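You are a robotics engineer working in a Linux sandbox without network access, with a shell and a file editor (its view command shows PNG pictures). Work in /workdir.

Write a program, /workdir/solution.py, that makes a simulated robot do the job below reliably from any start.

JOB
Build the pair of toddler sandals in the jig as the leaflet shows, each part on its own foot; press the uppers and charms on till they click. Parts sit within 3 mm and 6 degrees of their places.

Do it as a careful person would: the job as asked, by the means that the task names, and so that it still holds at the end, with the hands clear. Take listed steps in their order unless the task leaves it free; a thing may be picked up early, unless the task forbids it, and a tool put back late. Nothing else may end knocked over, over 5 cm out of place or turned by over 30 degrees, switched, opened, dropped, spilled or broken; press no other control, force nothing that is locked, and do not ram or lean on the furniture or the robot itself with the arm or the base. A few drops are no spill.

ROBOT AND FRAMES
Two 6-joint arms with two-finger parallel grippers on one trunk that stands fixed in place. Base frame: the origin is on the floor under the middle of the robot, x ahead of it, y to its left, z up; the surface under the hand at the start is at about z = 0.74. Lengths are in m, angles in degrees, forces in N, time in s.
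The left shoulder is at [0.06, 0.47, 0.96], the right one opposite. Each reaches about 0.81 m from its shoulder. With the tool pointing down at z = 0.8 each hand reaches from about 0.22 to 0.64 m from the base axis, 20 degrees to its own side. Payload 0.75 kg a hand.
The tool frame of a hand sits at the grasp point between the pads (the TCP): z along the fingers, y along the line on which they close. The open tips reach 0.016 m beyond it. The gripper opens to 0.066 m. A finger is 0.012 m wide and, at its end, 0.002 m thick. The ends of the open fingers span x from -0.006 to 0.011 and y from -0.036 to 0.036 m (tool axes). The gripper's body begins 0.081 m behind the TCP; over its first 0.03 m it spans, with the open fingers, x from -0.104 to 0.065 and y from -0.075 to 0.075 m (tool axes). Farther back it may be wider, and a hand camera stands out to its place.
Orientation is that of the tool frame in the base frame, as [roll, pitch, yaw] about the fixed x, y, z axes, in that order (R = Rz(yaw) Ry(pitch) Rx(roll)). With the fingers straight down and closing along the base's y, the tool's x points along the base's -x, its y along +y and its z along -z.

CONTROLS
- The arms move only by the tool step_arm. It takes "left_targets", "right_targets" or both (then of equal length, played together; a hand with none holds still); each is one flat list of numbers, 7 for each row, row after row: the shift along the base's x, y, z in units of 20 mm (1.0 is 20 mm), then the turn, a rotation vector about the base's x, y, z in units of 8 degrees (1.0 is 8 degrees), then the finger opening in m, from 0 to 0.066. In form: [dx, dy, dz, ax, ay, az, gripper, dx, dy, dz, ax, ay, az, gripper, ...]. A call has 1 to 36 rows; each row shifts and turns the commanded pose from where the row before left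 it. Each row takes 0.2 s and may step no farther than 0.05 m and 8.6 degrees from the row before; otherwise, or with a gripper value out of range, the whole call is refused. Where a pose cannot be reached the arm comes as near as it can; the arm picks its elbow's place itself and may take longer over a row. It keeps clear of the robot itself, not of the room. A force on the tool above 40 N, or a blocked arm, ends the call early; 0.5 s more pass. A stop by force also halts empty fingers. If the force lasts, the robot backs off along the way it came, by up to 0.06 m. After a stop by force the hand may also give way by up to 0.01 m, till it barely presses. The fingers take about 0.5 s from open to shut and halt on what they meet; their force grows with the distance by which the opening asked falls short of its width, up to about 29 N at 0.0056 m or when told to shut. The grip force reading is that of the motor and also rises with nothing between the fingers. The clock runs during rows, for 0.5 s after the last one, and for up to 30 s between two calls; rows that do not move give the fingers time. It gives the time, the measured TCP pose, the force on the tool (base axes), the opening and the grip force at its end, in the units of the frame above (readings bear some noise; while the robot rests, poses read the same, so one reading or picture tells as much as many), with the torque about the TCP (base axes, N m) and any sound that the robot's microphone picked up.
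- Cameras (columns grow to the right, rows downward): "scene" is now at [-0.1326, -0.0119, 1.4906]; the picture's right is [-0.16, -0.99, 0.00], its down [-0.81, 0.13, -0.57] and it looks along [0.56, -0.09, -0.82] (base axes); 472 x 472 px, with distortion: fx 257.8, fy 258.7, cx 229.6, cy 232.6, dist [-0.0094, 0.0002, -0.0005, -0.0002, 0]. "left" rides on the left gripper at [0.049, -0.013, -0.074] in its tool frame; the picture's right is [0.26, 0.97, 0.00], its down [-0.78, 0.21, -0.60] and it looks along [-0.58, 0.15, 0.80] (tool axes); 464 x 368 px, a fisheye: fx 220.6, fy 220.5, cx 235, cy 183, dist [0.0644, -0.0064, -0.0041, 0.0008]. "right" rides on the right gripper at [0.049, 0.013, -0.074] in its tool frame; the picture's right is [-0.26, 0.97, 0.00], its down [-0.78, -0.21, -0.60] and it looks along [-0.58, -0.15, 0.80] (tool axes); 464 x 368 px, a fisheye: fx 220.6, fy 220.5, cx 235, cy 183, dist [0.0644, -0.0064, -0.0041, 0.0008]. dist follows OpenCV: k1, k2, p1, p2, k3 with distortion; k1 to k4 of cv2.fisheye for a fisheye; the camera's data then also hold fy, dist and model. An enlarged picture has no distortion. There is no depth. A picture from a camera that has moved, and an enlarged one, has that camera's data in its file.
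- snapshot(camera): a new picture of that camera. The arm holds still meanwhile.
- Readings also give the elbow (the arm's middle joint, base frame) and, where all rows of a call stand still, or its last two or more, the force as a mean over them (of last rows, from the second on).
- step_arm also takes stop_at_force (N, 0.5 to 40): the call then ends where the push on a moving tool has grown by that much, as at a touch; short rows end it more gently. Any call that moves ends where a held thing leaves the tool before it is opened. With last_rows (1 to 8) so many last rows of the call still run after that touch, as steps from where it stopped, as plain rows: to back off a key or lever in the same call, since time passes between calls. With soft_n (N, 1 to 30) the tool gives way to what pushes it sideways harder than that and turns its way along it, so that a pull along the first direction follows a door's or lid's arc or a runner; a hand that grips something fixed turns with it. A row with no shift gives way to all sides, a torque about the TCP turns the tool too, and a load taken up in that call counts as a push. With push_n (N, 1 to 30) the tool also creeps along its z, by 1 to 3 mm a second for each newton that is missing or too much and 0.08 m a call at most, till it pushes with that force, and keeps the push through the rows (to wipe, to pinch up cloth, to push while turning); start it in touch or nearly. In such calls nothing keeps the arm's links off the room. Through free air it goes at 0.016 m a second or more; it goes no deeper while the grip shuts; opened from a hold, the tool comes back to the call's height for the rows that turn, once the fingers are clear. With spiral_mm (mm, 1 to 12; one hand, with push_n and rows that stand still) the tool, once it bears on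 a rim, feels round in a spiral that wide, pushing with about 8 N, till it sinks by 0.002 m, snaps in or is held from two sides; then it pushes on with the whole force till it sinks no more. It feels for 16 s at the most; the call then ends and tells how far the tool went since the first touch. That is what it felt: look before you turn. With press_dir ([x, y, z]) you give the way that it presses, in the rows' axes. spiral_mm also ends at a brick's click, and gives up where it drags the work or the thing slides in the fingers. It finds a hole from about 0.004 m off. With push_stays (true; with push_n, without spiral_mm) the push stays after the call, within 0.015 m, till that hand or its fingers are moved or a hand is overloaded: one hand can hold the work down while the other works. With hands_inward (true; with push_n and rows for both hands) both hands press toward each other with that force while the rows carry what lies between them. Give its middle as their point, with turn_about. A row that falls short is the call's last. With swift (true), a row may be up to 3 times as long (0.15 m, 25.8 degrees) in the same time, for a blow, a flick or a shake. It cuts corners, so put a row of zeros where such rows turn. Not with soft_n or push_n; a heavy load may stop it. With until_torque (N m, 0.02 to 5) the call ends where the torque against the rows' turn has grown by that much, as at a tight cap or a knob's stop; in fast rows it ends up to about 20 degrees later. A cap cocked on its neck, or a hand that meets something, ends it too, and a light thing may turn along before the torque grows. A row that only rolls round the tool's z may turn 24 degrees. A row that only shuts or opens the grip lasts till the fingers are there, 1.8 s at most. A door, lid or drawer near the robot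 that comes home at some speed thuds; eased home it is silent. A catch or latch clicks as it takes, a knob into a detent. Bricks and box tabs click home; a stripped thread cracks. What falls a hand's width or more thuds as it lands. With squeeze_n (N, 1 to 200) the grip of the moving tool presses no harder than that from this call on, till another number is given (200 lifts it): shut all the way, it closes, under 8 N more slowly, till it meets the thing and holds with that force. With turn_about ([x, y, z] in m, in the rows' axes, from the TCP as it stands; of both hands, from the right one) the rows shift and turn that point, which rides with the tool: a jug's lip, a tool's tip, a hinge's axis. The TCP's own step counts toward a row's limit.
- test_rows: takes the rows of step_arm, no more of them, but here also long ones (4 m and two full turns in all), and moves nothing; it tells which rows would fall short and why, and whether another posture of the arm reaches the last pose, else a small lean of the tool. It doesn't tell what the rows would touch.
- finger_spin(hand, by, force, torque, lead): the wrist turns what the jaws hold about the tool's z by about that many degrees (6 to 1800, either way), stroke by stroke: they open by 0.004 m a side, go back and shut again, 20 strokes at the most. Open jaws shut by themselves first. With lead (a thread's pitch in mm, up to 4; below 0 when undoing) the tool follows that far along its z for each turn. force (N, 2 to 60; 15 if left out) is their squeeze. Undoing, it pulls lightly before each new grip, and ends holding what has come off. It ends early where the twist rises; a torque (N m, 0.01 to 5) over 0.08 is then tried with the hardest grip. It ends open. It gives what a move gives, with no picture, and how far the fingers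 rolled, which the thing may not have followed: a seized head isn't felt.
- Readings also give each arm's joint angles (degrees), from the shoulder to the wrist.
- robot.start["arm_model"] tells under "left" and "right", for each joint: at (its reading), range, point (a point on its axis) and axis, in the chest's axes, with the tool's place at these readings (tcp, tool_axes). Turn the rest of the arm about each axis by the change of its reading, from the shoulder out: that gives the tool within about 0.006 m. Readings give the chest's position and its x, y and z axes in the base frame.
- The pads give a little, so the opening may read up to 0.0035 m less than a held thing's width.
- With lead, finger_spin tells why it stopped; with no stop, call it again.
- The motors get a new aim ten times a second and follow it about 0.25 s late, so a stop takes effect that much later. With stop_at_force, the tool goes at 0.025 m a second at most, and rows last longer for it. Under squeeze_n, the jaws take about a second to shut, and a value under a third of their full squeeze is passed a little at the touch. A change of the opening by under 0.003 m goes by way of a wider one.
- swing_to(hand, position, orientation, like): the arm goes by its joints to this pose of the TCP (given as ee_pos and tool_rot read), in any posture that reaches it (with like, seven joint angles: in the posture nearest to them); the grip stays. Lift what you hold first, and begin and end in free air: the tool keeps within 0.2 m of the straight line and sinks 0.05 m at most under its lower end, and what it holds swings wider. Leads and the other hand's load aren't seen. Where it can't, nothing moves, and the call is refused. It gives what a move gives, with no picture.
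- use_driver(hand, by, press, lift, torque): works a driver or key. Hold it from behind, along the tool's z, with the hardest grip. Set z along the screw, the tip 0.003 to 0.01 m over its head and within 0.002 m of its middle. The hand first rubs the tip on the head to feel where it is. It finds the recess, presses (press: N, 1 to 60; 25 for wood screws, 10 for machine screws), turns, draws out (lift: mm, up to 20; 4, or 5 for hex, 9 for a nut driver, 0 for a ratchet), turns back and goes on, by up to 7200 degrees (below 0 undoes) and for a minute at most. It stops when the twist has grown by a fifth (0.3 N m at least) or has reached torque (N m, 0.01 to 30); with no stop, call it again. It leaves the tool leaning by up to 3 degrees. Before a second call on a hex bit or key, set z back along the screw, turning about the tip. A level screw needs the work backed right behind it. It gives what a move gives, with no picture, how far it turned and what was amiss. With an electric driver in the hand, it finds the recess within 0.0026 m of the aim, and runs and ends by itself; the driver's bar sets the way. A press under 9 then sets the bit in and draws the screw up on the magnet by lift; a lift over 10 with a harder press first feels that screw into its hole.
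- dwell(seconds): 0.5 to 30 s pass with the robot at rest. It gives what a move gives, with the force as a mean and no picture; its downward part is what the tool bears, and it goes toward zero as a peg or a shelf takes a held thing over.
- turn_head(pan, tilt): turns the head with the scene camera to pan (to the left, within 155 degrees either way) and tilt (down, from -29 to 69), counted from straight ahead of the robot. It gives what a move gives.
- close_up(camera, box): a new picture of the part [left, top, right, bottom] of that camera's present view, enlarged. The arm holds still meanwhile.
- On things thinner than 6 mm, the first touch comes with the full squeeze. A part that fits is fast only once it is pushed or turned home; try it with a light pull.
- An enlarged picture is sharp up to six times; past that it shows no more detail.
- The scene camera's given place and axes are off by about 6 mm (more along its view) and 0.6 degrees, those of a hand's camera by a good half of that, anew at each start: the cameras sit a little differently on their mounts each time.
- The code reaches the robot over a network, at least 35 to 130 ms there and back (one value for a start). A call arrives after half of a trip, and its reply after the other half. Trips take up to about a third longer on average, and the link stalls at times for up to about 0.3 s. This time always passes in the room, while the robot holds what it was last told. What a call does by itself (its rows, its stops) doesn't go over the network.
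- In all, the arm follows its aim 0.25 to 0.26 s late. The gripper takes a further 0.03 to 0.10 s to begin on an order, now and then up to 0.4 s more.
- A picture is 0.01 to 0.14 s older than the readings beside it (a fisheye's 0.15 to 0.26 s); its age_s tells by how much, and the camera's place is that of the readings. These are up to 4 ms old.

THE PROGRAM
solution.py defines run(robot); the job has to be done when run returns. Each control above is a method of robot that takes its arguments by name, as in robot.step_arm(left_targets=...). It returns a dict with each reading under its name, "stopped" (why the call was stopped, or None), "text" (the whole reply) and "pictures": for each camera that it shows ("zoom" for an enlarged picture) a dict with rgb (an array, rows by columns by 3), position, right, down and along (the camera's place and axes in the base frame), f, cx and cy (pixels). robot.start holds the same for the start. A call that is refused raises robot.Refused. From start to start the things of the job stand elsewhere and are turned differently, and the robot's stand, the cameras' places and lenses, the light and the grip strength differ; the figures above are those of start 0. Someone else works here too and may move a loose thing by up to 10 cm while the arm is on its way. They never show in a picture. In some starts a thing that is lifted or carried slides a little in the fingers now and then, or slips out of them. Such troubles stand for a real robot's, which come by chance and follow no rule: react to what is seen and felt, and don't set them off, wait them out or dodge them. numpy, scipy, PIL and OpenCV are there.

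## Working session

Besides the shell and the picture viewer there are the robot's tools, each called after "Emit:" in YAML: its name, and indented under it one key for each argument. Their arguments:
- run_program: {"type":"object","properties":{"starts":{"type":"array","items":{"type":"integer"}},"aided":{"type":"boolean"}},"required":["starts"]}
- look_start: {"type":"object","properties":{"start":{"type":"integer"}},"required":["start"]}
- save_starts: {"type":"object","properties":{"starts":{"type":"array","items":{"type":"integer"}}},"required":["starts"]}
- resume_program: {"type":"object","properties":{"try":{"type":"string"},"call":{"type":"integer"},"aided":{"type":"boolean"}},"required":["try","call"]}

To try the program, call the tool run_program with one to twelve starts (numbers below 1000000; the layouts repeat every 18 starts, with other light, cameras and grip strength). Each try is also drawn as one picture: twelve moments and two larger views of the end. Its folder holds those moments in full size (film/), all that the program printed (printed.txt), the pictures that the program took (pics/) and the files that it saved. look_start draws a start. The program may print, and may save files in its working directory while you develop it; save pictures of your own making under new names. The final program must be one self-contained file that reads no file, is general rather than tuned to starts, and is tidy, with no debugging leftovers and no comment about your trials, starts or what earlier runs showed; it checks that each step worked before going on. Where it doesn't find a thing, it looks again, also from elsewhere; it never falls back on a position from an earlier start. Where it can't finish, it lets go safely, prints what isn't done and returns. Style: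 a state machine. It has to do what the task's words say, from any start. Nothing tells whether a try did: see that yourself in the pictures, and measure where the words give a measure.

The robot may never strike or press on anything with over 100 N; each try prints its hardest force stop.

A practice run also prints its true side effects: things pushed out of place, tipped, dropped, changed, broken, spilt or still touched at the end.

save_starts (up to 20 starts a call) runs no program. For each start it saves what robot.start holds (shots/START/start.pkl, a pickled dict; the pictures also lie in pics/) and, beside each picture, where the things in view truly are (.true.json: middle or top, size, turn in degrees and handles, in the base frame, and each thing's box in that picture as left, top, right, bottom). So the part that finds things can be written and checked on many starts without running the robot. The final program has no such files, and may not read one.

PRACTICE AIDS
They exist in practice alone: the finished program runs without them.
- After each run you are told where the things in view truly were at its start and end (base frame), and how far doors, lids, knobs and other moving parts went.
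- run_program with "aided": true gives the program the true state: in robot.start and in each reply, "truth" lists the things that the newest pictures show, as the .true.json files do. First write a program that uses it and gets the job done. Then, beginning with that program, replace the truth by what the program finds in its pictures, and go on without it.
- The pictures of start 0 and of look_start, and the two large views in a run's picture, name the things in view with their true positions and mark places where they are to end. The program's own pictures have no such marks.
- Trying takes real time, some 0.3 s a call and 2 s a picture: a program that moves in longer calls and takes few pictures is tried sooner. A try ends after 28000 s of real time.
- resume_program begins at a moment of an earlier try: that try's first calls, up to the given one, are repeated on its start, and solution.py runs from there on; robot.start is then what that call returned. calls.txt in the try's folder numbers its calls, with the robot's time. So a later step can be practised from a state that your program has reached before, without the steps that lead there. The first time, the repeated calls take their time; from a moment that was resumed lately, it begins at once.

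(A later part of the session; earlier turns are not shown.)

```bash
cd /workdir; wc -l src/*; cat src/90_job.py
```

```text
    83 src/10_geometry.py
   109 src/20_mesh.py
   182 src/30_shapes.py
   317 src/40_vision.py
   146 src/45_find.py
    50 src/50_kinematics.py
   180 src/60_bench.py
   222 src/70_arm.py
   300 src/80_plan.py
   403 src/90_job.py
     0 src/params.json
  1992 total


# ---------------------------------------------------------------- the job

HOVER = 0.06
# how far above the pose at which it is let go a part meets the pins, pegs, stud or rim that it has to pass
MOUTH = {'outsole': 0.009, 'midsole': 0.0228, 'footbed': 0.0148, **dict.fromkeys(UPPERS, 0.0068),
         **dict.fromkeys(CHARMS, 0.005), **dict.fromkeys(CUSHIONS, 0.0026)}
CLICKING = UPPERS + tuple(CHARMS)
MOST_TRIES = 16


def above(T, height):
    return shifted(T, UP * height)


def hold_doubt(part, hold):
    """How far a picture may correct the pose of a part between the fingers. A small one hardly shows its depth and tilt."""
    if part.mesh.radius < 0.02:
        return np.diag(spread(2, 0.1, 0.1, 15) ** 2)
    axes = block_diag(hold[:3, :3].T, hold[:3, :3].T)
    return axes @ np.diag(np.r_[3 * MM, 0.7 * MM, 2 * MM, np.radians([1.5, 3, 2 if part.kind in SOLES else 6])] ** 2) @ axes.T


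def parking(arm):
    return pose((0.26, 0.62 * arm.side, 1.05), turn('y', 180))


class Job:
    """The state machine. Each state is a method that returns the next one."""

    def __init__(self, robot):
        self.bench = Bench(robot)
        self.arms = [Arm(robot, hand) for hand in SIDES]
        self.part = self.leg = self.arm = None
        self.mishaps = 0

    def run(self):
        state = self.prepare
        while state:
            try:
                state = state()
            except Mishap as mishap:
                print('stopped:', mishap)
                self.mishaps += 1
                state = self.recover if self.mishaps < 30 else None

    # -- seeing

    def look(self, arm, focus=None, close=False):
        """Places the hand among the things round it by a picture, and finds how it holds its load."""
        view = arm.snapshot()
        expected = eye, _, doubt = arm.expect()
        parts = [p for p in self.bench.known() if np.linalg.norm(p.middle() - eye[:3, 3]) < 0.2 + p.mesh.radius]
        bodies = {p: Body(p.mesh, p.T, p.doubt(p is focus)) for p in parts}
        if arm.held:
            bodies[arm.held] = Body(arm.held.mesh, arm.hold, arm.hold_doubt, carried=True)
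        subject = arm.held or focus
        scene = [*bodies.values(), arm.fingers()]
        sigma = np.sqrt(np.diag(doubt))
        blur = 220 * (sigma[:3].max() / 0.15 + sigma[3:].max())
        if blur > 3.5:
            eye = aim(view, eye, [Body(b.mesh, b.T, carried=b.carried, mute=b.carried) for b in scene], int(min(3 * blur, 70)))
        eye, covariance = fit([view], eye, doubt, scene, (14, 9, 6, 4, 2.5) if blur > 3.5 else (7, 4, 2.5))
        pictures = [view]
        if subject in bodies:
            body = bodies[subject]
            if close or subject.mesh.radius < 0.02:
                middle = apply(eye, body.middle()) if body.carried else body.middle()
                pictures.append(arm.zoom(view, eye, middle, min(subject.mesh.radius + 0.016, 0.07)))
            others = [Body(b.mesh, b.T, carried=b.carried, mute=True) for b in scene if b is not body]
            searched = True
            if body.carried and body.support < 0.55:
                refind_held(pictures, eye, body, others)
            elif subject.state == 'loose' and subject.kind not in SOLES and (not subject.examined or body.support < 0.55):
                subject = self.examine(pictures[-1], eye, subject, bodies, others)
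            else:
                searched = False
            if searched or len(pictures) > 1:
                eye, covariance = fit(pictures, eye, doubt, scene, (10, 7, 4, 2.5))
        self.log_look(arm, pictures, expected, eye, bodies, subject, blur)  #LOG
        if subject not in bodies or bodies[subject].carried or bodies[subject].support > 0.4:
            arm.learn(expected, eye, covariance)
        for part, body in bodies.items():
            part.seen, part.support = body.seen, body.support
            if body.support > 0.4 and body.carried:
                arm.hold = body.T
            elif body.support > 0.4:
                part.T = body.T

    def examine(self, picture, eye, part, bodies, others):
        """Tells afresh from close by how a part lies and which foot it is for; gives the part that it turns out to be."""
        body = bodies[part]
        twins = [p for p in self.bench.parts if p.kind == part.kind and (p is part or p.shape != part.shape and not p.examined)]
        found = {p: identify(picture, eye, *p.shape, body.middle()[:2], 0.012, others) for p in twins}
        best = max(twins, key=lambda p: found[p].score + 0.03 * (p is part) if found[p] else 0)
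        self.log('examine', part.name, {p.name: b and round(b.score, 2) for p, b in found.items()}, found[best] and self.off(inverse(part.T) @ found[best].T))  #LOG
        if found[best] is None or found[best].support < 0.4:
            return part
        if best is not part:
            part.T = best.T
            bodies.pop(best, None)
            bodies[best] = bodies.pop(part)
        best.T, best.examined = found[best].T, True
        body.__init__(best.mesh, best.T, flat_doubt(best.T, 3, 10))
        return best

    # -- moving

    def travel(self, arm, T):
        """Takes a hand through free air, in an arc that clears what stands on the table."""
        terrain = Terrain(self.bench)
        hand = np.r_[HAND_BODY, fingers_at(arm.opening)[::5]]
        if arm.held:
            hand = np.r_[hand, apply(arm.hold, arm.held.mesh.cloud(4 * MM)[0])]
        start, end = arm.q, arm.joints_for(T)
        if not np.isfinite(end).all():
            raise Mishap('a pose is out of reach')
        n = int(max(np.abs(end - start) / (9, 9, 9, 16, 16, 18))) + 3
        shares = np.linspace(0, 1, n + 1)
        shares = (shares + (1 - np.cos(np.pi * shares)) / 2) / 2
        direct = start + shares[:, None] * (end - start)
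        tools = np.array([tool_at(arm.side, q) for q in direct])
        offset = (1 - shares)[:, None] * (arm.tool() - tools[0])[:3, 3] + shares[:, None] * (T - tools[-1])[:3, 3]
        best, room = direct, -np.inf
        for back, rise in [(0, 0), (0, 0.02), (0, 0.05), (0.04, 0.02), (0.04, 0.06), (0, 0.1), (0.09, 0.04), (0.09, 0.1), (0.15, 0.1)]:
            arc = tools.copy()
            arc[:, :3, 3] += np.sqrt(np.abs(np.sin(np.pi * shares)))[:, None] * (-back, 0, rise)
            path = joints_at(arm.side, arc)
            if ((path > LOWEST - 4) & (path < HIGHEST + 2.5)).all():
                clear = terrain.headroom(hand @ arc[:, :3, :3].transpose(0, 2, 1) + (arc[:, :3, 3] + offset)[:, None], 12)
                if clear[1:-1].min() > room:
                    best, room = path, clear[1:-1].min()
                if room > min(clear[0], clear[-1], 0.03) - 0.002:
                    break
        if room < 0.02:  #LOG
            self.log('travel', arm.hand, n, 'room', round(room, 3), back, rise)  #LOG
        arm.lag = np.zeros(6)
        arm.follow([*best[1:], end], swift=True)

    def park(self, arm):
        if not arm.parked:
            self.arm = arm
            if not arm.held:
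                arm.opening = WIDEST
            self.travel(arm, parking(arm))
            arm.parked = True

    def use(self, arm):
        for other in self.arms:
            if other is not arm:
                self.park(other)
        self.arm, arm.parked = arm, False

    def target(self):
        """The tool's pose at which the part in the hand is where this leg ends."""
        goal = self.leg.goal
        if self.leg.final:
            goal = min(self.bench.seats(self.part), key=lambda T: gap(T, self.leg.goal)[1])
        return goal @ inverse(self.arm.hold)

    def height(self):
        """How far the hand is above the end of this leg."""
        return (self.arm.tool() - self.target())[2, 3]

    # -- states: getting ready

    def prepare(self):
        for arm in self.arms:
            self.arm = arm
            arm.swing(pose((0.33, 0.40 * arm.side, 0.93), turn('y', 180)))
            arm.calibrate()
            arm.opening = WIDEST
            arm.swing(parking(arm))
            arm.parked = True
        return self.survey

    def survey(self):
        self.bench.survey()
        return self.orient

    def orient(self):
        """Each hand looks at the jig, to learn how far its readings are off."""
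        for arm in self.arms:
            self.use(arm)
            x, y = self.bench.jig.T[:2, 3]
            for height, heading in ((0.16, -25), (0.11, -60)):
                R = turn('z', 180 + heading * arm.side) @ turn('y', 200)
                self.travel(arm, pose((x - 0.05, y * 0.5 + 0.1 * arm.side, TABLE + height), R))
                self.look(arm)
        return self.choose

    def choose(self):
        """Takes up the leaflet's next step and plans the first leg of its part's way."""
        self.part = part = next((p for p in self.bench.parts if p.state != 'placed'), None)
        if part is None or part.tries >= MOST_TRIES:
            return self.finish
        part.tries += 1
        if part.T is None:
            return self.search
        self.leg = Route(self.bench, self.arms, part).first_leg()
        self.log('CHOOSE', part.name, self.leg and self.leg.route)  #LOG
        if self.leg is None:
            return self.drag if part.kind in SOLES else self.search
        return self.approach

    def search(self):
        for arm in self.arms:
            self.park(arm)
        self.bench.search([p for p in self.bench.parts if p.state == 'loose'], self.bench.tiles())
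        self.log('SEARCH missing', [p.name for p in self.bench.parts if p.T is None])  #LOG
        return self.choose

    # -- states: picking up

    def drag(self):
        """Draws a sole within reach under the shut fingertips."""
        part, plan = self.part, plan_drag(self.bench, self.arms, self.part)
        if plan is None:
            return self.search
        arm, tool, pull = plan
        on_sole = inverse(part.T) @ tool
        self.use(arm)
        arm.opening = 0.008
        self.travel(arm, above(tool, HOVER))
        self.look(arm, part)
        if part.support < 0.4:
            return self.search
        arm.line(above(part.T @ on_sole, 0.008))
        arm.line(part.T @ on_sole, step=0.004)
        q = arm.q
        arm.press(q, 5)
        self.log('drag', arm.force, (arm.tool() - part.T @ on_sole)[:3, 3] / MM, pull)  #LOG
        arm.rub(arm.tool(), np.linspace(0, 1, 16)[1:, None] * pull, 5)
        self.log('dragged', arm.force, (arm.tool() - part.T @ on_sole)[:3, 3] / MM)  #LOG
        arm.line(above(arm.tool(), HOVER))
        return self.search

    def approach(self):
        part, leg = self.part, self.leg
        self.use(leg.arm)
        arm, planned = self.arm, part.T
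        arm.opening = leg.wide
        self.travel(arm, above(part.T @ leg.grasp.T, HOVER))
        self.look(arm, part)
        distance, angle = gap(planned, part.T)
        if distance > 0.008 or angle > 8:
            return self.choose
        return self.grasp if part.support > 0.4 else self.search

    def grasp(self):
        part, leg, arm = self.part, self.leg, self.arm
        height = 0.022 if part.kind in UPPERS and leg.grasp.width > 0.01 else 0.012
        arm.line(above(part.T @ leg.grasp.T, height))
        self.look(arm, part)
        if part.support < 0.4:
            arm.line(above(arm.tool(), HOVER - height))
            return self.search
        tool = part.T @ leg.grasp.T
        if arm.miss(above(tool, height)) > 1.2 * MM:
            arm.settle(above(tool, height), 1.2 * MM)
        arm.settle(tool, 1.2 * MM)
        self.log('at grasp', self.off(inverse(tool) @ arm.tool()), arm.force)  #LOG
        arm.hold = inverse(arm.tool()) @ part.T
        arm.grip(0)
        self.log('gripped', arm.width, round(leg.grasp.width, 4), arm.reply[arm.hand + '_grasp_force'])  #LOG
        if abs(arm.width - leg.grasp.width) > min(0.004, 0.75 * leg.grasp.width):
            arm.grip(leg.wide)
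            arm.line(above(arm.tool(), HOVER))
            return self.choose
        arm.held, part.state = part, 'held'
        arm.hold_doubt = hold_doubt(part, arm.hold)
        arm.line(above(arm.tool(), HOVER), step=0.02)
        return self.carry

    # -- states: putting down

    def carry(self):
        arm = self.arm
        self.travel(arm, above(self.target(), HOVER))
        self.look(arm)
        if not self.held_as_planned():
            return self.replan
        return self.align if self.leg.final else self.set_down

    def held_as_planned(self):
        if self.arm.width < 0.5 * self.leg.grasp.width:
            raise Mishap('the hand is empty')
        distance, angle = gap(self.leg.grasp.T, inverse(self.arm.hold))
        return distance < 0.004 and angle < 7

    def replan(self):
        """The part has shifted in the fingers: plans its way anew, or puts it back."""
        part, arm = self.part, self.arm
        part.tries += 1
        grasp = Grasp(inverse(arm.hold), arm.width)
        leg = Route(self.bench, self.arms, part, (arm, grasp)).first_leg() if part.tries < MOST_TRIES else None
        self.leg = leg or Leg(arm, grasp, WIDEST, arm.width + 0.008, part.T, False)
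        self.log('REPLAN', leg and leg.route)  #LOG
        return self.carry

    def set_down(self):
        arm, target = self.arm, self.target()
        arm.line(above(target, 0.008))
        arm.line(target, step=0.004)
        self.log('set down', (arm.tool() - target)[:3, 3] / MM, arm.force)  #LOG
        return self.back_off if self.height() > 0.006 else self.release

    def align(self):
        arm, mouth = self.arm, MOUTH[self.part.kind]
        arm.snapped = False
        arm.line(above(self.target(), mouth + 0.004))
        self.look(arm, close=True)
        if not self.held_as_planned():
            arm.line(above(arm.tool(), HOVER))
            return self.replan
        arm.settle(above(self.target(), mouth + 0.002), 0.7 * MM)
        return self.insert

    def insert(self):
        """Lowers the part past what it has to pass, and feels for the way where it doesn't go in."""
        arm, kind, target = self.arm, self.part.kind, self.target()
        mouth = MOUTH[kind]
        probe = above(target, max(mouth - 0.006, -0.002))
        for radius in (0, 2 * MM, 3.2 * MM):
            if radius:
                arm.wiggle(above(target, self.height()), radius, 3.5)
                self.log('wiggled', (arm.tool() - above(target, mouth))[:3, 3] / MM, arm.force, arm.snapped)  #LOG
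            elif kind in CUSHIONS:  # its hole is too shallow to tell by feel that it missed
                arm.line(above(target, mouth - MM), step=0.003)
                continue
            arm.line(probe, step=0.003)
            self.log('probed', (arm.tool() - above(target, mouth))[:3, 3] / MM, arm.force, arm.snapped)  #LOG
            if arm.snapped or mouth - self.height() > min(0.003, 0.7 * mouth):
                break
        else:
            return self.back_off
        if kind in CLICKING:
            return self.press
        arm.line(target, step=0.004)
        self.log('lowered', (arm.tool() - target)[:3, 3] / MM, arm.force)  #LOG
        return self.release

    def press(self):
        arm, target = self.arm, self.target()
        for force in (5, 10, 16, 22):
            if not arm.snapped and force == 16:
                arm.wiggle(above(target, self.height()), 1.5 * MM, 7)
            if not arm.snapped:
                arm.press(arm.q, force)
                self.log('press', force, (arm.tool() - target)[:3, 3] / MM, arm.force, arm.width, arm.snapped)  #LOG
        arm.press(arm.q, 4)
        return self.release if arm.snapped else self.back_off

    def back_off(self):
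        """The part doesn't go home: lifts it off for a new look."""
        self.part.tries += 2
        self.arm.line(above(self.target(), HOVER), step=0.008)
        return self.carry if self.part.tries < MOST_TRIES else self.replan

    def release(self):
        part, leg, arm = self.part, self.leg, self.arm
        T = self.target() @ arm.hold
        arm.held, part.T, part.state = None, self.bench.seat_near(part, T) if leg.final else T, 'placed' if leg.final else 'loose'
        arm.grip(leg.ajar)
        arm.line(above(arm.tool(), HOVER), step=0.015)
        return self.inspect

    def inspect(self):
        part, arm = self.part, self.arm
        seat = part.T
        self.look(arm, part, close=True)
        self.log('INSPECT', part.name, part.state, self.off(inverse(seat) @ part.T), round(part.support, 2), arm.snapped)  #LOG
        if part.state == 'placed':
            off = inverse(seat) @ part.T
            part.T = seat @ flat(*off[:2, 3], 0, yaw_of(off))
        return self.choose

    # -- states: endings

    def recover(self):
        """After a stop: rises, parks and finds out what became of the part."""
        arm = self.arm
        arm.line(above(arm.tool(), HOVER))
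        if arm.held and arm.width < 0.5 * self.leg.grasp.width:
            arm.held.state, arm.held = 'loose', None
        arm.parked = False
        self.park(arm)
        arm.swing(parking(arm))
        if arm.held:
            self.use(arm)
            return self.carry
        return self.search

    def finish(self):
        for arm in self.arms:
            self.park(arm)
        undone = [p.name for p in self.bench.parts if p.state != 'placed']
        print('not done: ' + ', '.join(undone) if undone else 'both sandals are built')


def run(robot):
    Job(robot).run()
```

```bash
cd /workdir; cat src/70_arm.py src/80_plan.py
```

```text
# ---------------------------------------------------------------- one arm

WIDEST = 0.066
SAG = np.array([0, 1.6, 0.64, 0.5, 0.45, 0])  # degrees by which gravity pulls each joint off its command
FRICTION = np.array([0.33, 0.42, 0.37, 0.1, 0.07, 0.15])  # degrees by which each joint trails its command
SHOULDER_FRICTION = 0.38  # what the shoulder's load adds to that
STIFFNESS = np.array([200, 270, 230, 60, 120, 25])  # N m to the radian
# what the readings don't tell: the joints' zeros, the arm's stand, the tool's seat and an error that varies with posture
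DRIFT = spread(0.9, 0.9, 0.25, 0.25)
UNKNOWNS = np.r_[np.full(6, 1.2), spread(6, 3, 0.15, 0.15), spread(1, 1, 0.3, 0.3), DRIFT]


def read_pose(reply, hand):
    return pose(reply[hand + '_ee_pos'], Rotation.from_euler('xyz', reply[hand + '_tool_rot'], degrees=True).as_matrix())


def blend(A, B, share):
    step = Rotation.from_matrix(A[:3, :3].T @ B[:3, :3]).as_rotvec()
    return pose(A[:3, 3] + share * (B[:3, 3] - A[:3, 3]), A[:3, :3] @ cv2.Rodrigues(share * step)[0])


def gap(A, B):
    """Distance (m) and angle (degrees) between two poses."""
    d = untwist(inverse(A) @ B)
    return np.linalg.norm(d[:3]), np.degrees(np.linalg.norm(d[3:]))


class Mishap(Exception):
    """A move ended early: the hand met something or lost its load."""


class Arm:
    """Moves a hand to true poses. Each picture of its camera teaches it how far its readings are off."""

    def __init__(self, robot, hand):
        self.robot, self.hand, self.side = robot, hand, SIDES[hand]
        self.snapped = False
        self.take(robot.start)
        self.opening = WIDEST
        self.command = read_pose(robot.start, hand)
        self.gain = None
        self.stated_mount = inverse(self.command) @ Picture(robot.start['pictures'][hand]).stated
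        self.mount = pose((0.0485, -0.0129 * self.side, -0.074), turn('z', 90 - 14.85 * self.side) @ turn('x', -36.65))
        self.errors, self.covariance, self.looked_at = np.zeros(24), np.diag(UNKNOWNS ** 2), self.q
        self.lag = np.zeros(6)
        self.held, self.hold, self.hold_doubt, self.parked = None, None, None, False

    def take(self, reply):
        self.reply = reply
        self.q = joints_at(self.side, read_pose(reply, self.hand))
        self.width = reply[self.hand + '_width']
        self.force = np.array(reply[self.hand + '_wrist_force'])
        for sound in re.findall('snap|click|pop', str(reply.get('heard'))):
            self.snapped = sound != 'pop'  # a pop is a snap that comes undone
        return reply

    # -- where the tool truly is

    def _memory(self, q):
        return np.exp(-np.sum(((q - self.looked_at) / 35) ** 2))

    def true_at(self, q, errors=None):
        e = self.errors if errors is None else errors
        return twist(e[6:12]) @ tool_at(self.side, q + e[:6]) @ twist(e[12:18] + self._memory(q) * e[18:])

    def tool(self):
        return self.true_at(self.q)

    def joints_for(self, T):
        """The readings at which the tool is truly at T."""
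        e = self.errors
        q = self.looked_at
        for _ in range(3):
            q = joints_at(self.side, inverse(twist(e[6:12])) @ T @ inverse(twist(e[12:18] + self._memory(q) * e[18:]))) - e[:6]
        return q

    def expect(self):
        """Carries the estimate over to the present posture; gives the tool's pose, its slopes and its covariance."""
        keep = np.r_[np.ones(18), np.full(6, self._memory(self.q))]
        self.errors, self.looked_at = self.errors * keep, self.q
        self.covariance = self.covariance * np.outer(keep, keep)
        self.covariance[18:, 18:] += np.diag(DRIFT ** 2) * (1.1 - keep[-1] ** 2)
        T = self.tool()
        slopes = np.array([untwist(inverse(T) @ self.true_at(self.q, self.errors + 1e-5 * d)) / 1e-5 for d in np.eye(24)]).T
        return T, slopes, slopes @ self.covariance @ slopes.T

    def learn(self, expected, seen, covariance):
        T, slopes, before = expected
        gain = self.covariance @ slopes.T @ np.linalg.inv(before)
        self.errors = self.errors + gain @ untwist(inverse(T) @ seen)
        self.covariance = self.covariance - gain @ (before - covariance) @ gain.T
        self.errors[18:] += untwist(inverse(self.tool()) @ seen)

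    # -- its camera

    def snapshot(self):
        time.sleep(0.5)  # a picture is older than the readings
        data = self.robot.snapshot(camera=self.hand)['pictures'][self.hand]
        if self.gain is None:
            self.gain = wood_gain(data['rgb'])
        picture = Picture(data, self.gain)
        picture.mount = self.mount
        self.q = joints_at(self.side, picture.stated @ inverse(self.stated_mount))
        MOVES.append(dict(hand=self.hand, late=self.q))  #LOG
        return picture

    def zoom(self, view, eye, point, half):
        """An enlarged picture of what lies within `half` of a point, taken where `view` was."""
        side = min(half * view.sharpness(eye, point), view.size[1] / 2 - 1)
        centre = np.clip(view.where(eye, point), side, view.size - side)
        reply = self.robot.close_up(camera=self.hand, box=np.r_[centre - side, centre + side].tolist())
        picture = Picture(reply['pictures']['zoom'], view.gain)
        picture.mount = self.mount @ inverse(view.stated) @ picture.stated
        return picture

    def fingers(self):
        return Body(fingers_mesh(self.width), np.eye(4), carried=True, mute=True)

    def calibrate(self):
        """Finds how the camera sits on the hand, from the fingers at two openings."""
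        camera, doubt = self.mount, np.diag(spread(3, 3, 0.3, 0.3) ** 2)
        for opening in (WIDEST, 0.012):
            self.grip(opening)
            picture = self.snapshot()
            picture.mount = np.eye(4)
            fingers = Body(fingers_mesh(self.width), np.eye(4))
            camera, doubt = fit([picture], camera, doubt, [fingers], (16, 10, 6, 4, 2.5), spacing=3)
            print('calibrate', self.hand, self.width, fingers.support, untwist(inverse(self.mount) @ camera) * [1e3, 1e3, 1e3, 57.3, 57.3, 57.3])  #LOG
        self.mount = camera

    # -- moving

    def swing(self, T):
        """Goes to a pose by the robot's own means, which also sets the command to a known value."""
        angles = Rotation.from_matrix(T[:3, :3]).as_euler('xyz', degrees=True)
        self.take(self.robot.swing_to(hand=self.hand, position=T[:3, 3].tolist(), orientation=angles.tolist(),
                                      like=np.insert(joints_at(self.side, T), 2, 0).tolist()))
        self.command = T

    def send(self, commands, swift=False, **options):
        """Steps the command through some poses."""
        if not np.isfinite(commands).all():
            raise Mishap('a pose is out of reach')
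        rows, scale = [], 3 if swift else 1
        for T in commands:
            distance, angle = gap(self.command, T)
            n = int(max(distance / 0.048, angle / 8.3) / scale) + 1
            spin = np.degrees(Rotation.from_matrix(T[:3, :3] @ self.command[:3, :3].T).as_rotvec())
            rows += [np.r_[(T[:3, 3] - self.command[:3, 3]) / 0.02 / n, spin / 8 / n, self.opening]] * n
            self.command = T
        if swift:
            options['swift'] = True
        for first in range(0, len(rows), 36):
            self.take(self.robot.step_arm(**{self.hand + '_targets': np.ravel(rows[first:first + 36]).tolist()}, **options))
            if self.reply['stopped']:
                self.command = tool_at(self.side, self.command_for(self.q, 0))
                raise Mishap(self.reply['stopped'])

    def command_for(self, q, way):
        """The command that brings the joints to q when they get there in the given directions."""
        pull = levers(q)
        friction = FRICTION + SHOULDER_FRICTION * np.abs(pull) * (np.arange(6) == 1)
        return q - SAG * pull + way * friction + self.lag

    def follow(self, path, swift=False):
        """Goes through some sets of joint readings, and ends on a command that lets no joint creep on."""
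        ways = np.clip(np.diff([self.q, *path], axis=0) / 0.03, -1, 1)
        start = self.q  #LOG
        commands = [tool_at(self.side, self.command_for(q, way)) for q, way in zip(path, ways)]
        self.send(commands + commands[-1:] * 3 + [tool_at(self.side, self.command_for(path[-1], 0))], swift)
        MOVES.append(dict(hand=self.hand, start=start, path=np.array(path), ways=ways, end=self.q, force=self.force, lag=self.lag, t=self.reply['time']))  #LOG

    def line(self, T, step=0.012):
        """Takes the tool straight to a pose, slowing down at the end."""
        start = self.tool()
        distance, angle = gap(start, T)
        n = int(max(distance / step, angle / 6)) + 2
        shares = np.linspace(0, 1, n + 1)[1:]
        self.follow([self.joints_for(blend(start, T, s)) for s in (shares + np.sin(shares * np.pi / 2)) / 2])

    def miss(self, T):
        """How far the tool is off a pose; height counts half, and a degree counts as a millimetre."""
        tool = self.tool()
        return np.linalg.norm(np.r_[(T - tool)[:3, 3] * (1, 1, 0.5), gap(T, tool)[1] * MM])

    def settle(self, T, tolerance, step=0.012):
        """Goes to a pose in free air, and corrects what the joints' friction leaves of the way."""
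        self.line(T, step)
        misses = [self.miss(T) / MM]  #LOG
        for _ in range(4):
            if self.miss(T) < tolerance:
                break
            self.lag = np.clip(self.lag + 0.4 * (self.joints_for(T) - self.q), -0.25, 0.25)
            self.line(T)
            misses.append(self.miss(T) / MM)  #LOG
        print('      settle', np.array(misses))  #LOG

    def bearing(self, q, force, way=None):
        """The command at which the tool bears straight down with about this force on what it touches at the readings q."""
        torque = np.degrees(jacobian(self.side, q)[2]) * -force
        way = np.clip(torque, -1, 1) if way is None else way
        return tool_at(self.side, self.command_for(q, way) + np.degrees(torque / STIFFNESS))

    def press(self, q, force):
        T = self.bearing(q, force)
        self.send([blend(self.command, T, 0.5), T, T])

    def rub(self, start, shifts, force):
        """Draws the tool through some shifts from a pose, bearing on what it touches."""
        path = [self.q] + [self.joints_for(shifted(start, shift)) for shift in shifts]
        self.send([self.bearing(q, force, np.clip((q - before) / 0.03, -1, 1)) for before, q in zip(path, path[1:])])

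    def wiggle(self, centre, radius, force):
        """Feels round a pose in a spiral, out and in again."""
        t = np.linspace(0, 1, 34)
        self.rub(centre, (radius * np.sin(np.pi * t) * np.array([np.cos(7 * np.pi * t), np.sin(7 * np.pi * t), 0 * t])).T, force)

    def grip(self, opening):
        self.opening = float(np.clip(opening, 0, WIDEST))
        self.send([self.command])


# ---------------------------------------------------------------- room for the hand

def box_points(x, y, z, spacing):
    """Points (m) on the faces of a box given in mm."""
    grid = np.stack(np.meshgrid(*[np.linspace(a, b, int((b - a) / spacing) + 2) for a, b in (x, y, z)], indexing='ij'), -1)
    outer = np.ones(grid.shape[:3], bool)
    outer[1:-1, 1:-1, 1:-1] = False
    return grid[outer] * MM


# the gripper's rail, camera, bracket and wrist in the tool's axes
HAND_BODY = np.concatenate([box_points((-24, 22), (-75, 75), (-111, -80), 10), box_points((20, 66), (-32, 32), (-100, -60), 10),
                            box_points((-104, -24), (-30, 30), (-150, -106), 10), box_points((-35, 35), (-35, 35), (-235, -111), 20)])


def finger_points():
    """Points on the edges of one shut finger, closest at its tip."""
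    sections = finger_sections(0)[0]
    back = np.r_[0:14:1.5, 14:40:2.5, 40:97:5]
    rings = np.array([[np.interp(back, sections[0, 0, 2] - sections[:, 0, 2], sections[:, k, i]) for i in range(3)] for k in range(4)])
    return np.concatenate([subdivide(corners, 6) for corners in rings.transpose(2, 0, 1)]) * MM


FINGER = finger_points()


def fingers_at(opening):
    one = FINGER + (0, opening / 2, 0)
    return np.r_[one, one * (1, -1, 1)]


class Terrain:
    """The height of everything round the table, in cells of a millimetre, also grown by some margins."""

    CORNER, CELLS = np.array([-0.1, -1.0]), (1200, 2000)
    MARGINS = (1, 2, 3, 5)

    def __init__(self, bench, without=None):
        height = np.full(self.CELLS, TABLE, np.float32)
        for part in bench.known():
            if part is not without:
                points = apply(part.T, part.mesh.cloud(0.7 * MM)[0])
                np.maximum.at(height, self.cells(points), points[:, 2])
        for outline, top in bench.furniture():
            cv2.fillConvexPoly(height, np.array(self.cells(outline)[::-1], np.int32).T.copy(), top)
        self.height = {r: cv2.dilate(height, cv2.getStructuringElement(cv2.MORPH_ELLIPSE, (2 * r + 1,) * 2)) for r in self.MARGINS}
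        self.height[12] = cv2.dilate(height, np.ones((21, 21), np.uint8))

    def cells(self, points):
        index = np.clip(((points[..., :2] - self.CORNER) / MM).astype(int), 0, np.subtract(self.CELLS, 1))
        return index[..., 0], index[..., 1]

    def headroom(self, points, margin):
        return (points[..., 2] - self.height[margin][self.cells(points)]).min(-1)

    def finger_room(self, tool, opening):
        """The margin (mm) that the fingers keep at a pose and on their way straight down to it."""
        points = apply(tool, fingers_at(opening))
        return max([0] + [r for r in self.MARGINS if self.headroom(points, r) > 0.3 * MM])

    def body_room(self, side, tool):
        """How far the gripper's body and the forearm stay above things."""
        q = joints_at(side, tool)
        elbow = SHOULDER * (1, side, 1) + UPPER_ARM * (turn('z', -side * q[0]) @ turn('y', q[1] + CRANK))[:, 2]
        axis = np.linspace(tool[:3, 3] - HAND * tool[:3, 2], elbow, 12)[:-3]
        forearm = (axis[:, None] + ring(oval((0, 0), 0.04, n=8), -0.035)).reshape(-1, 3)
        return self.headroom(np.r_[apply(tool, HAND_BODY), forearm], 12)


# ---------------------------------------------------------------- grasps

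LEANS = (-30, -15, 0, 12, 22, 30, 36, 42)  # of the tool about its closing line; above zero the camera gets overhead
LOWEST = np.array([-168, -90, 27, -150, 14, -170])
HIGHEST = np.array([168, 67, 150, 150, 118, 170])


def pinch(middle, angle, lean, tip):
    """The tool's pose with its fingertips either side of a point, closing in some direction, their ends at a height."""
    R = turn('z', angle - 90) @ turn('y', 180 + lean)
    points = FINGER @ R.T
    points = points[points[:, 2] < points[:, 2].min() + 0.004]
    touch = points.mean(0) - R[:, 1] * (points.mean(0) @ R[:, 1])
    return pose((middle[0] - touch[0], middle[1] - touch[1], tip - points[:, 2].min()), R)


class Grasp:
    """The tool's pose in a part's axes, and the part's width between the fingers."""

    def __init__(self, T, width, cost=0.0):
        self.T, self.width, self.cost = T, width, cost

    def fouls(self, mesh):
        """Tells whether the fingers would meet the part anywhere but near their tips."""
        x, y, z = (apply(inverse(self.T), mesh.cloud(1.5 * MM)[0]) / MM).T
        sections = np.reshape(S['finger'], (-1, 5))[::-1]
        back, front, inner, outer = (np.interp(z, sections[:, 0], column) for column in sections.T[1:])
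        out = np.abs(y) - self.width / MM / 2
        return ((z < 16.5) & (x > back - 1) & (x < front + 1) & (out > inner + 0.8 - np.clip(4 - z, 0, 15) / 10) & (out < outer + 6)).any()


def span(points, through, angle, low, high):
    """The middle and the width of what two fingertips meet of some points along a line, between two heights."""
    R = turn('z', angle)[:2, :2]
    along, aside = ((points[:, :2] - through) @ R).T
    along = along[(np.abs(aside) < 0.005) & (points[:, 2] > low) & (points[:, 2] < high)]
    if not len(along):
        return through, 0.0
    return through + R[:, 0] * (along.max() + along.min()) / 2, along.max() - along.min()


def grip_lines(kind):
    """Lines along which the fingers may close: a point (mm), a direction, the tips' height (mm) and a cost."""
    if kind in SOLES:
        return [(-2, -19, 2, 1.5, 0), (-2, -13, 0, 1.5, 0.4), (-2, -27, 2, 1.5, 0.4), (-2, -37, 2, 1.5, 2), (-2, -58, 0, 1.5, 4)]
    if kind in CUSHIONS:  # near its long axis an oval tends to turn in the grip
        return [(0, 0, angle, 3.8, 0.6 * abs(np.sin(np.radians(angle)))) for angle in range(0, 180, 15)]
    if kind in UPPERS:
        return [{'toe cap': (0, -3.6, 3, 2, 0), 'heel cup': (0, -2, 0, 6, 0), 'strap': (0, 0, -4, 2, 0)}[kind]]
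    # a charm lies stillest between the fingers where it is narrowest
    mesh = mesh_for(kind, 'L')
    middle = mesh.middle[:2] * (kind == 'heart')
    angles = np.arange(0, 180, 6)
    widths = np.array([span(mesh.cloud(0.7 * MM)[0], middle, angle, 0, 1)[1] for angle in angles])
    return [(*(middle / MM), angle, 1.5, 1.5 * (width - widths.min()) / MM) for angle, width in zip(angles, widths)]


@lru_cache(maxsize=None)
def grasps_for(kind, foot):
    """An upper may also be taken with one finger higher than the other, which gives the arm more reach."""
    mesh, mirror = mesh_for(kind, foot), 1 if foot == 'L' else -1
    grasps, leans = [], (22, 28, 34) if kind in CUSHIONS else LEANS
    for roll in (0, -9, 9) if kind in UPPERS else (0,):
        rolled = pose(R=turn('y', roll))
        points = apply(rolled, mesh.cloud(0.7 * MM)[0])
        for x, y, angle, tip, cost in grip_lines(kind):
            tip = (tip + 0.5 * abs(roll)) * MM
            middle, width = span(points, np.array([x * mirror, y]) * MM, angle * mirror, tip, tip + 6 * MM)
            grasps += [Grasp(inverse(rolled) @ pinch(middle, angle * mirror + about, lean, tip), width,
                             cost + 0.8 * abs(roll) + ((lean - 26) / 22) ** 2) for about in (0, 180) for lean in leans]
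    return [grasp for grasp in grasps if grasp.width < WIDEST - 0.004 and not grasp.fouls(mesh)]


def strain(side, tools):
    """The cost of the arm's posture at some poses and just above them; infinite where it can't get there."""
    cost = 0
    for rise in (0, 0.06):
        raised = tools.copy()
        raised[..., 2, 3] += rise
        q = joints_at(side, raised)
        room = np.minimum(q - LOWEST, HIGHEST - q)
        cost = cost + np.where((room > 0).all(-1), (np.clip(1 - room / (15, 15, 25, 60, 20, 15), 0, 1) ** 2).sum(-1), np.inf)
    return cost


class Leg:
    """One carrying of a part: by which arm, in which grasp, with which openings and to where."""

    def __init__(self, arm, grasp, wide, ajar, goal, final):
        self.arm, self.grasp, self.wide, self.ajar, self.goal, self.final = arm, grasp, wide, ajar, goal, final


def clearance_cost(terrain, side, tool, width, slack):
    """The cost of a tight fit of the hand at a pose, and the best opening there."""
    body = terrain.body_room(side, tool)
    if not body > 0.006:
        return np.inf, 0
    options = [(min(terrain.finger_room(tool, opening), (opening - width) / 2 / MM + slack), opening)
               for opening in np.minimum(width + np.array([5, 7, 10]) * MM, WIDEST)]
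    room, opening = max(options)
    return (np.inf if room < 1 else 4 / room ** 2) + max(0, 1 - body / 0.025) * 2, opening


def resting_places(bench, terrain, part):
    """Poses on free table at which a part can be set down on its way."""
    grid = np.mgrid[0.25:0.62:0.015, -0.54:0.55:0.015].reshape(2, -1).T
    hull = cv2.convexHull(np.float32(part.mesh.vertices[:, :2]))[:, 0]
    outline = ring(cv2.approxPolyDP(hull, 0.001, True)[:, 0], 0) - part.mesh.middle * (1, 1, 0)
    outline = np.concatenate([subdivide(outline, 3) * k for k in (1, 0.6, 0.2)]) + UP * (TABLE + 0.001)
    places = []
    for yaw in np.arange(0, KINDS[part.kind][1], 20 if part.mesh.radius > 0.03 else 45):
        R = turn('z', yaw)
        points = outline @ R.T + ring(grid, 0)[:, None]
        free = grid[(terrain.headroom(points, 12) > 0) & (depth_inside(bench.table, points[..., :2]).min(1) > 0.02)]
        _, first = np.unique(np.round(free / np.where(np.abs(free[:, 1:]) < 0.25, 0.04, 0.1)), axis=0, return_index=True)
        places += [lying(part.mesh, xy, R) for xy in free[first]]
    return np.array(places).reshape(-1, 4, 4)


class Route:
    """The cheapest way to bring a part to one of some poses, with rests on the table where one grasp won't do.

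    Holds are pairs of an arm and a grasp. Room for the hand is checked only where a cheap route needs it."""

    REST = 6

    def __init__(self, bench, arms, part, held=None):
        """`held` is the hold in which the part is already, if it is in a hand."""
        self.bench, self.part = bench, part
        self.holds = [(arm, grasp) for arm in arms for grasp in grasps_for(*part.shape)] + [held] * bool(held)
        self.terrain = Terrain(bench, without=part)
        self.places = np.concatenate([[part.T], bench.seats(part)])
        self.ends = len(self.places)
        self.cost, self.openings, self.screened = self.price(self.places), {}, set()
        if held:
            self.cost[:-1, 0], self.cost[-1, 0] = np.inf, 0
            self.openings[len(self.holds) - 1, 0] = WIDEST

    def price(self, places):
        tools = np.array([grasp.T for _, grasp in self.holds])[:, None]
        sides = np.array([arm.side for arm, _ in self.holds])
        cost = np.zeros((len(tools), len(places)), np.float32)
        for chunk in np.array_split(np.arange(len(tools)), 1 + cost.size // 50000):
            for side in np.unique(sides[chunk]):
                rows = chunk[sides[chunk] == side]
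                cost[rows] = strain(side, places @ tools[rows])
        return cost + np.float32([[grasp.cost / 2 + 0.5] for _, grasp in self.holds])

    def check(self, hold, place):
        arm, grasp = self.holds[hold]
        if hold not in self.screened and place >= self.ends:
            self.screened.add(hold)
            points = apply(grasp.T, HAND_BODY[::7]) @ self.places[self.ends:, :3, :3].transpose(0, 2, 1) + self.places[self.ends:, None, :3, 3]
            self.cost[hold, self.ends:][self.terrain.headroom(points, 12) < 0.006] = np.inf
        extra, self.openings[hold, place] = clearance_cost(self.terrain, arm.side, self.places[place] @ grasp.T, grasp.width,
                                                           2 if 0 < place < self.ends else 0)
        self.cost[hold, place] += extra - 0.5

    def cheapest(self, most_rests):
        """The cost of the best route as far as it is known, and its steps as pairs of a hold and a place."""
        cost, ends = self.cost, self.ends
        to_go, onward = [cost[:, 1:ends].min(1)], []
        for _ in range(most_rests):
            onward.append(cost[:, ends:] + to_go[-1][:, None])
            to_go.append((cost[:, ends:] + onward[-1].min(0)).min(1) + self.REST)
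        totals = np.array(to_go) + cost[:, 0]
        rests, hold = np.unravel_index(totals.argmin(), totals.shape)
        steps = [(hold, 0)]
        for ahead in onward[:rests][::-1]:
            place = (cost[hold, ends:] + ahead.min(0)).argmin()
            steps += [(hold, ends + place), (ahead[:, place].argmin(), ends + place)]
            hold = steps[-1][0]
        return totals.min(), steps + [(hold, 1 + cost[hold, 1:ends].argmin())]

    def settle(self, most_rests):
        for attempt in range(400):
            total, steps = self.cheapest(most_rests)
            if not np.isfinite(total):
                break
            for step in steps:
                if step not in self.openings:
                    self.check(*step)
            checked = sum(self.cost[step] for step in steps) + self.REST * (len(steps) // 2 - 1)
            if checked < total + 0.02 * attempt + 0.01:
                return checked, steps
        return np.inf, None

    def first_leg(self):
        for step in zip(*np.nonzero(np.isfinite(self.cost))):
            if step[1] == 0 and step not in self.openings:
                self.check(*step)
        best = self.settle(0)
        if best[0] > self.REST + 2:
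            rests = resting_places(self.bench, self.terrain, self.part)
            self.places, self.cost = np.concatenate([self.places, rests]), np.c_[self.cost, self.price(rests)]
            for most_rests in (1, 2) if len(rests) else ():
                if best[0] > self.REST * most_rests + 2:
                    best = min(best, self.settle(most_rests), key=lambda route: route[0])
        total, steps = best
        if steps is None:
            return None
        (hold, _), (_, place) = steps[:2]
        leg = Leg(*self.holds[hold], self.openings[steps[0]], self.openings[steps[1]], self.places[place], place < self.ends)
        leg.total, leg.route = total, [(self.holds[h][0].hand, round(np.degrees(np.arcsin(self.holds[h][1].T[2, 0]))), round(float(self.cost[h, p]), 1), np.round(self.places[p][:2, 3], 2).tolist(), round(self.holds[h][1].width / MM)) for h, p in steps]  #LOG
        return leg


def plan_drag(bench, arms, part):
    """For a sole that no grasp reaches: an arm, the pose of its shut fingers on the sole, and a pull that brings it nearer."""
    terrain, others = Terrain(bench), Terrain(bench, without=part)
    outline = apply(part.T, part.mesh.cloud(8 * MM)[0]) * (1, 1, 0) + UP * (TABLE + MM)
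    spots = [(y, apply(part.T, np.array([0, y, THICK]) * MM)) for y in (62, 6, -10, -30, -72)]
    tools = np.array([pinch(spot, angle, lean, spot[2]) for _, spot in spots for angle in range(0, 360, 20) for lean in LEANS])
    off_middle = np.repeat([abs(y) / 60 for y, _ in spots], len(tools) // len(spots))
    options = []
    for arm in arms:
        inward = (SHOULDER * (1, arm.side, 1) - part.middle()) * (1, 1, 0)
        for veer in range(-60, 61, 20):
            for length in (0.04, 0.07, 0.1):
                pull = turn('z', veer) @ inward * length / np.linalg.norm(inward)
                swept = np.concatenate([outline + share * pull for share in (0.3, 0.6, 1)])
                if others.headroom(swept, 12) > 0 and depth_inside(bench.table, swept[:, :2]).min() > 0.01:
                    cost = strain(arm.side, tools) + strain(arm.side, pose(pull) @ tools) + off_middle - 40 * length * np.cos(np.radians(veer))
                    options += [(c, arm, tool, pull) for c, tool in zip(cost, tools) if np.isfinite(c)]
    for _, arm, tool, pull in sorted(options, key=lambda option: option[0]):
        if (terrain.headroom(apply(tool, fingers_at(0)), 3) > -MM
                and all(terrain.body_room(arm.side, shifted(tool, share * pull)) > 0.008 for share in (0, 0.3, 0.6, 1))):
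            return arm, tool, pull
    return None
```

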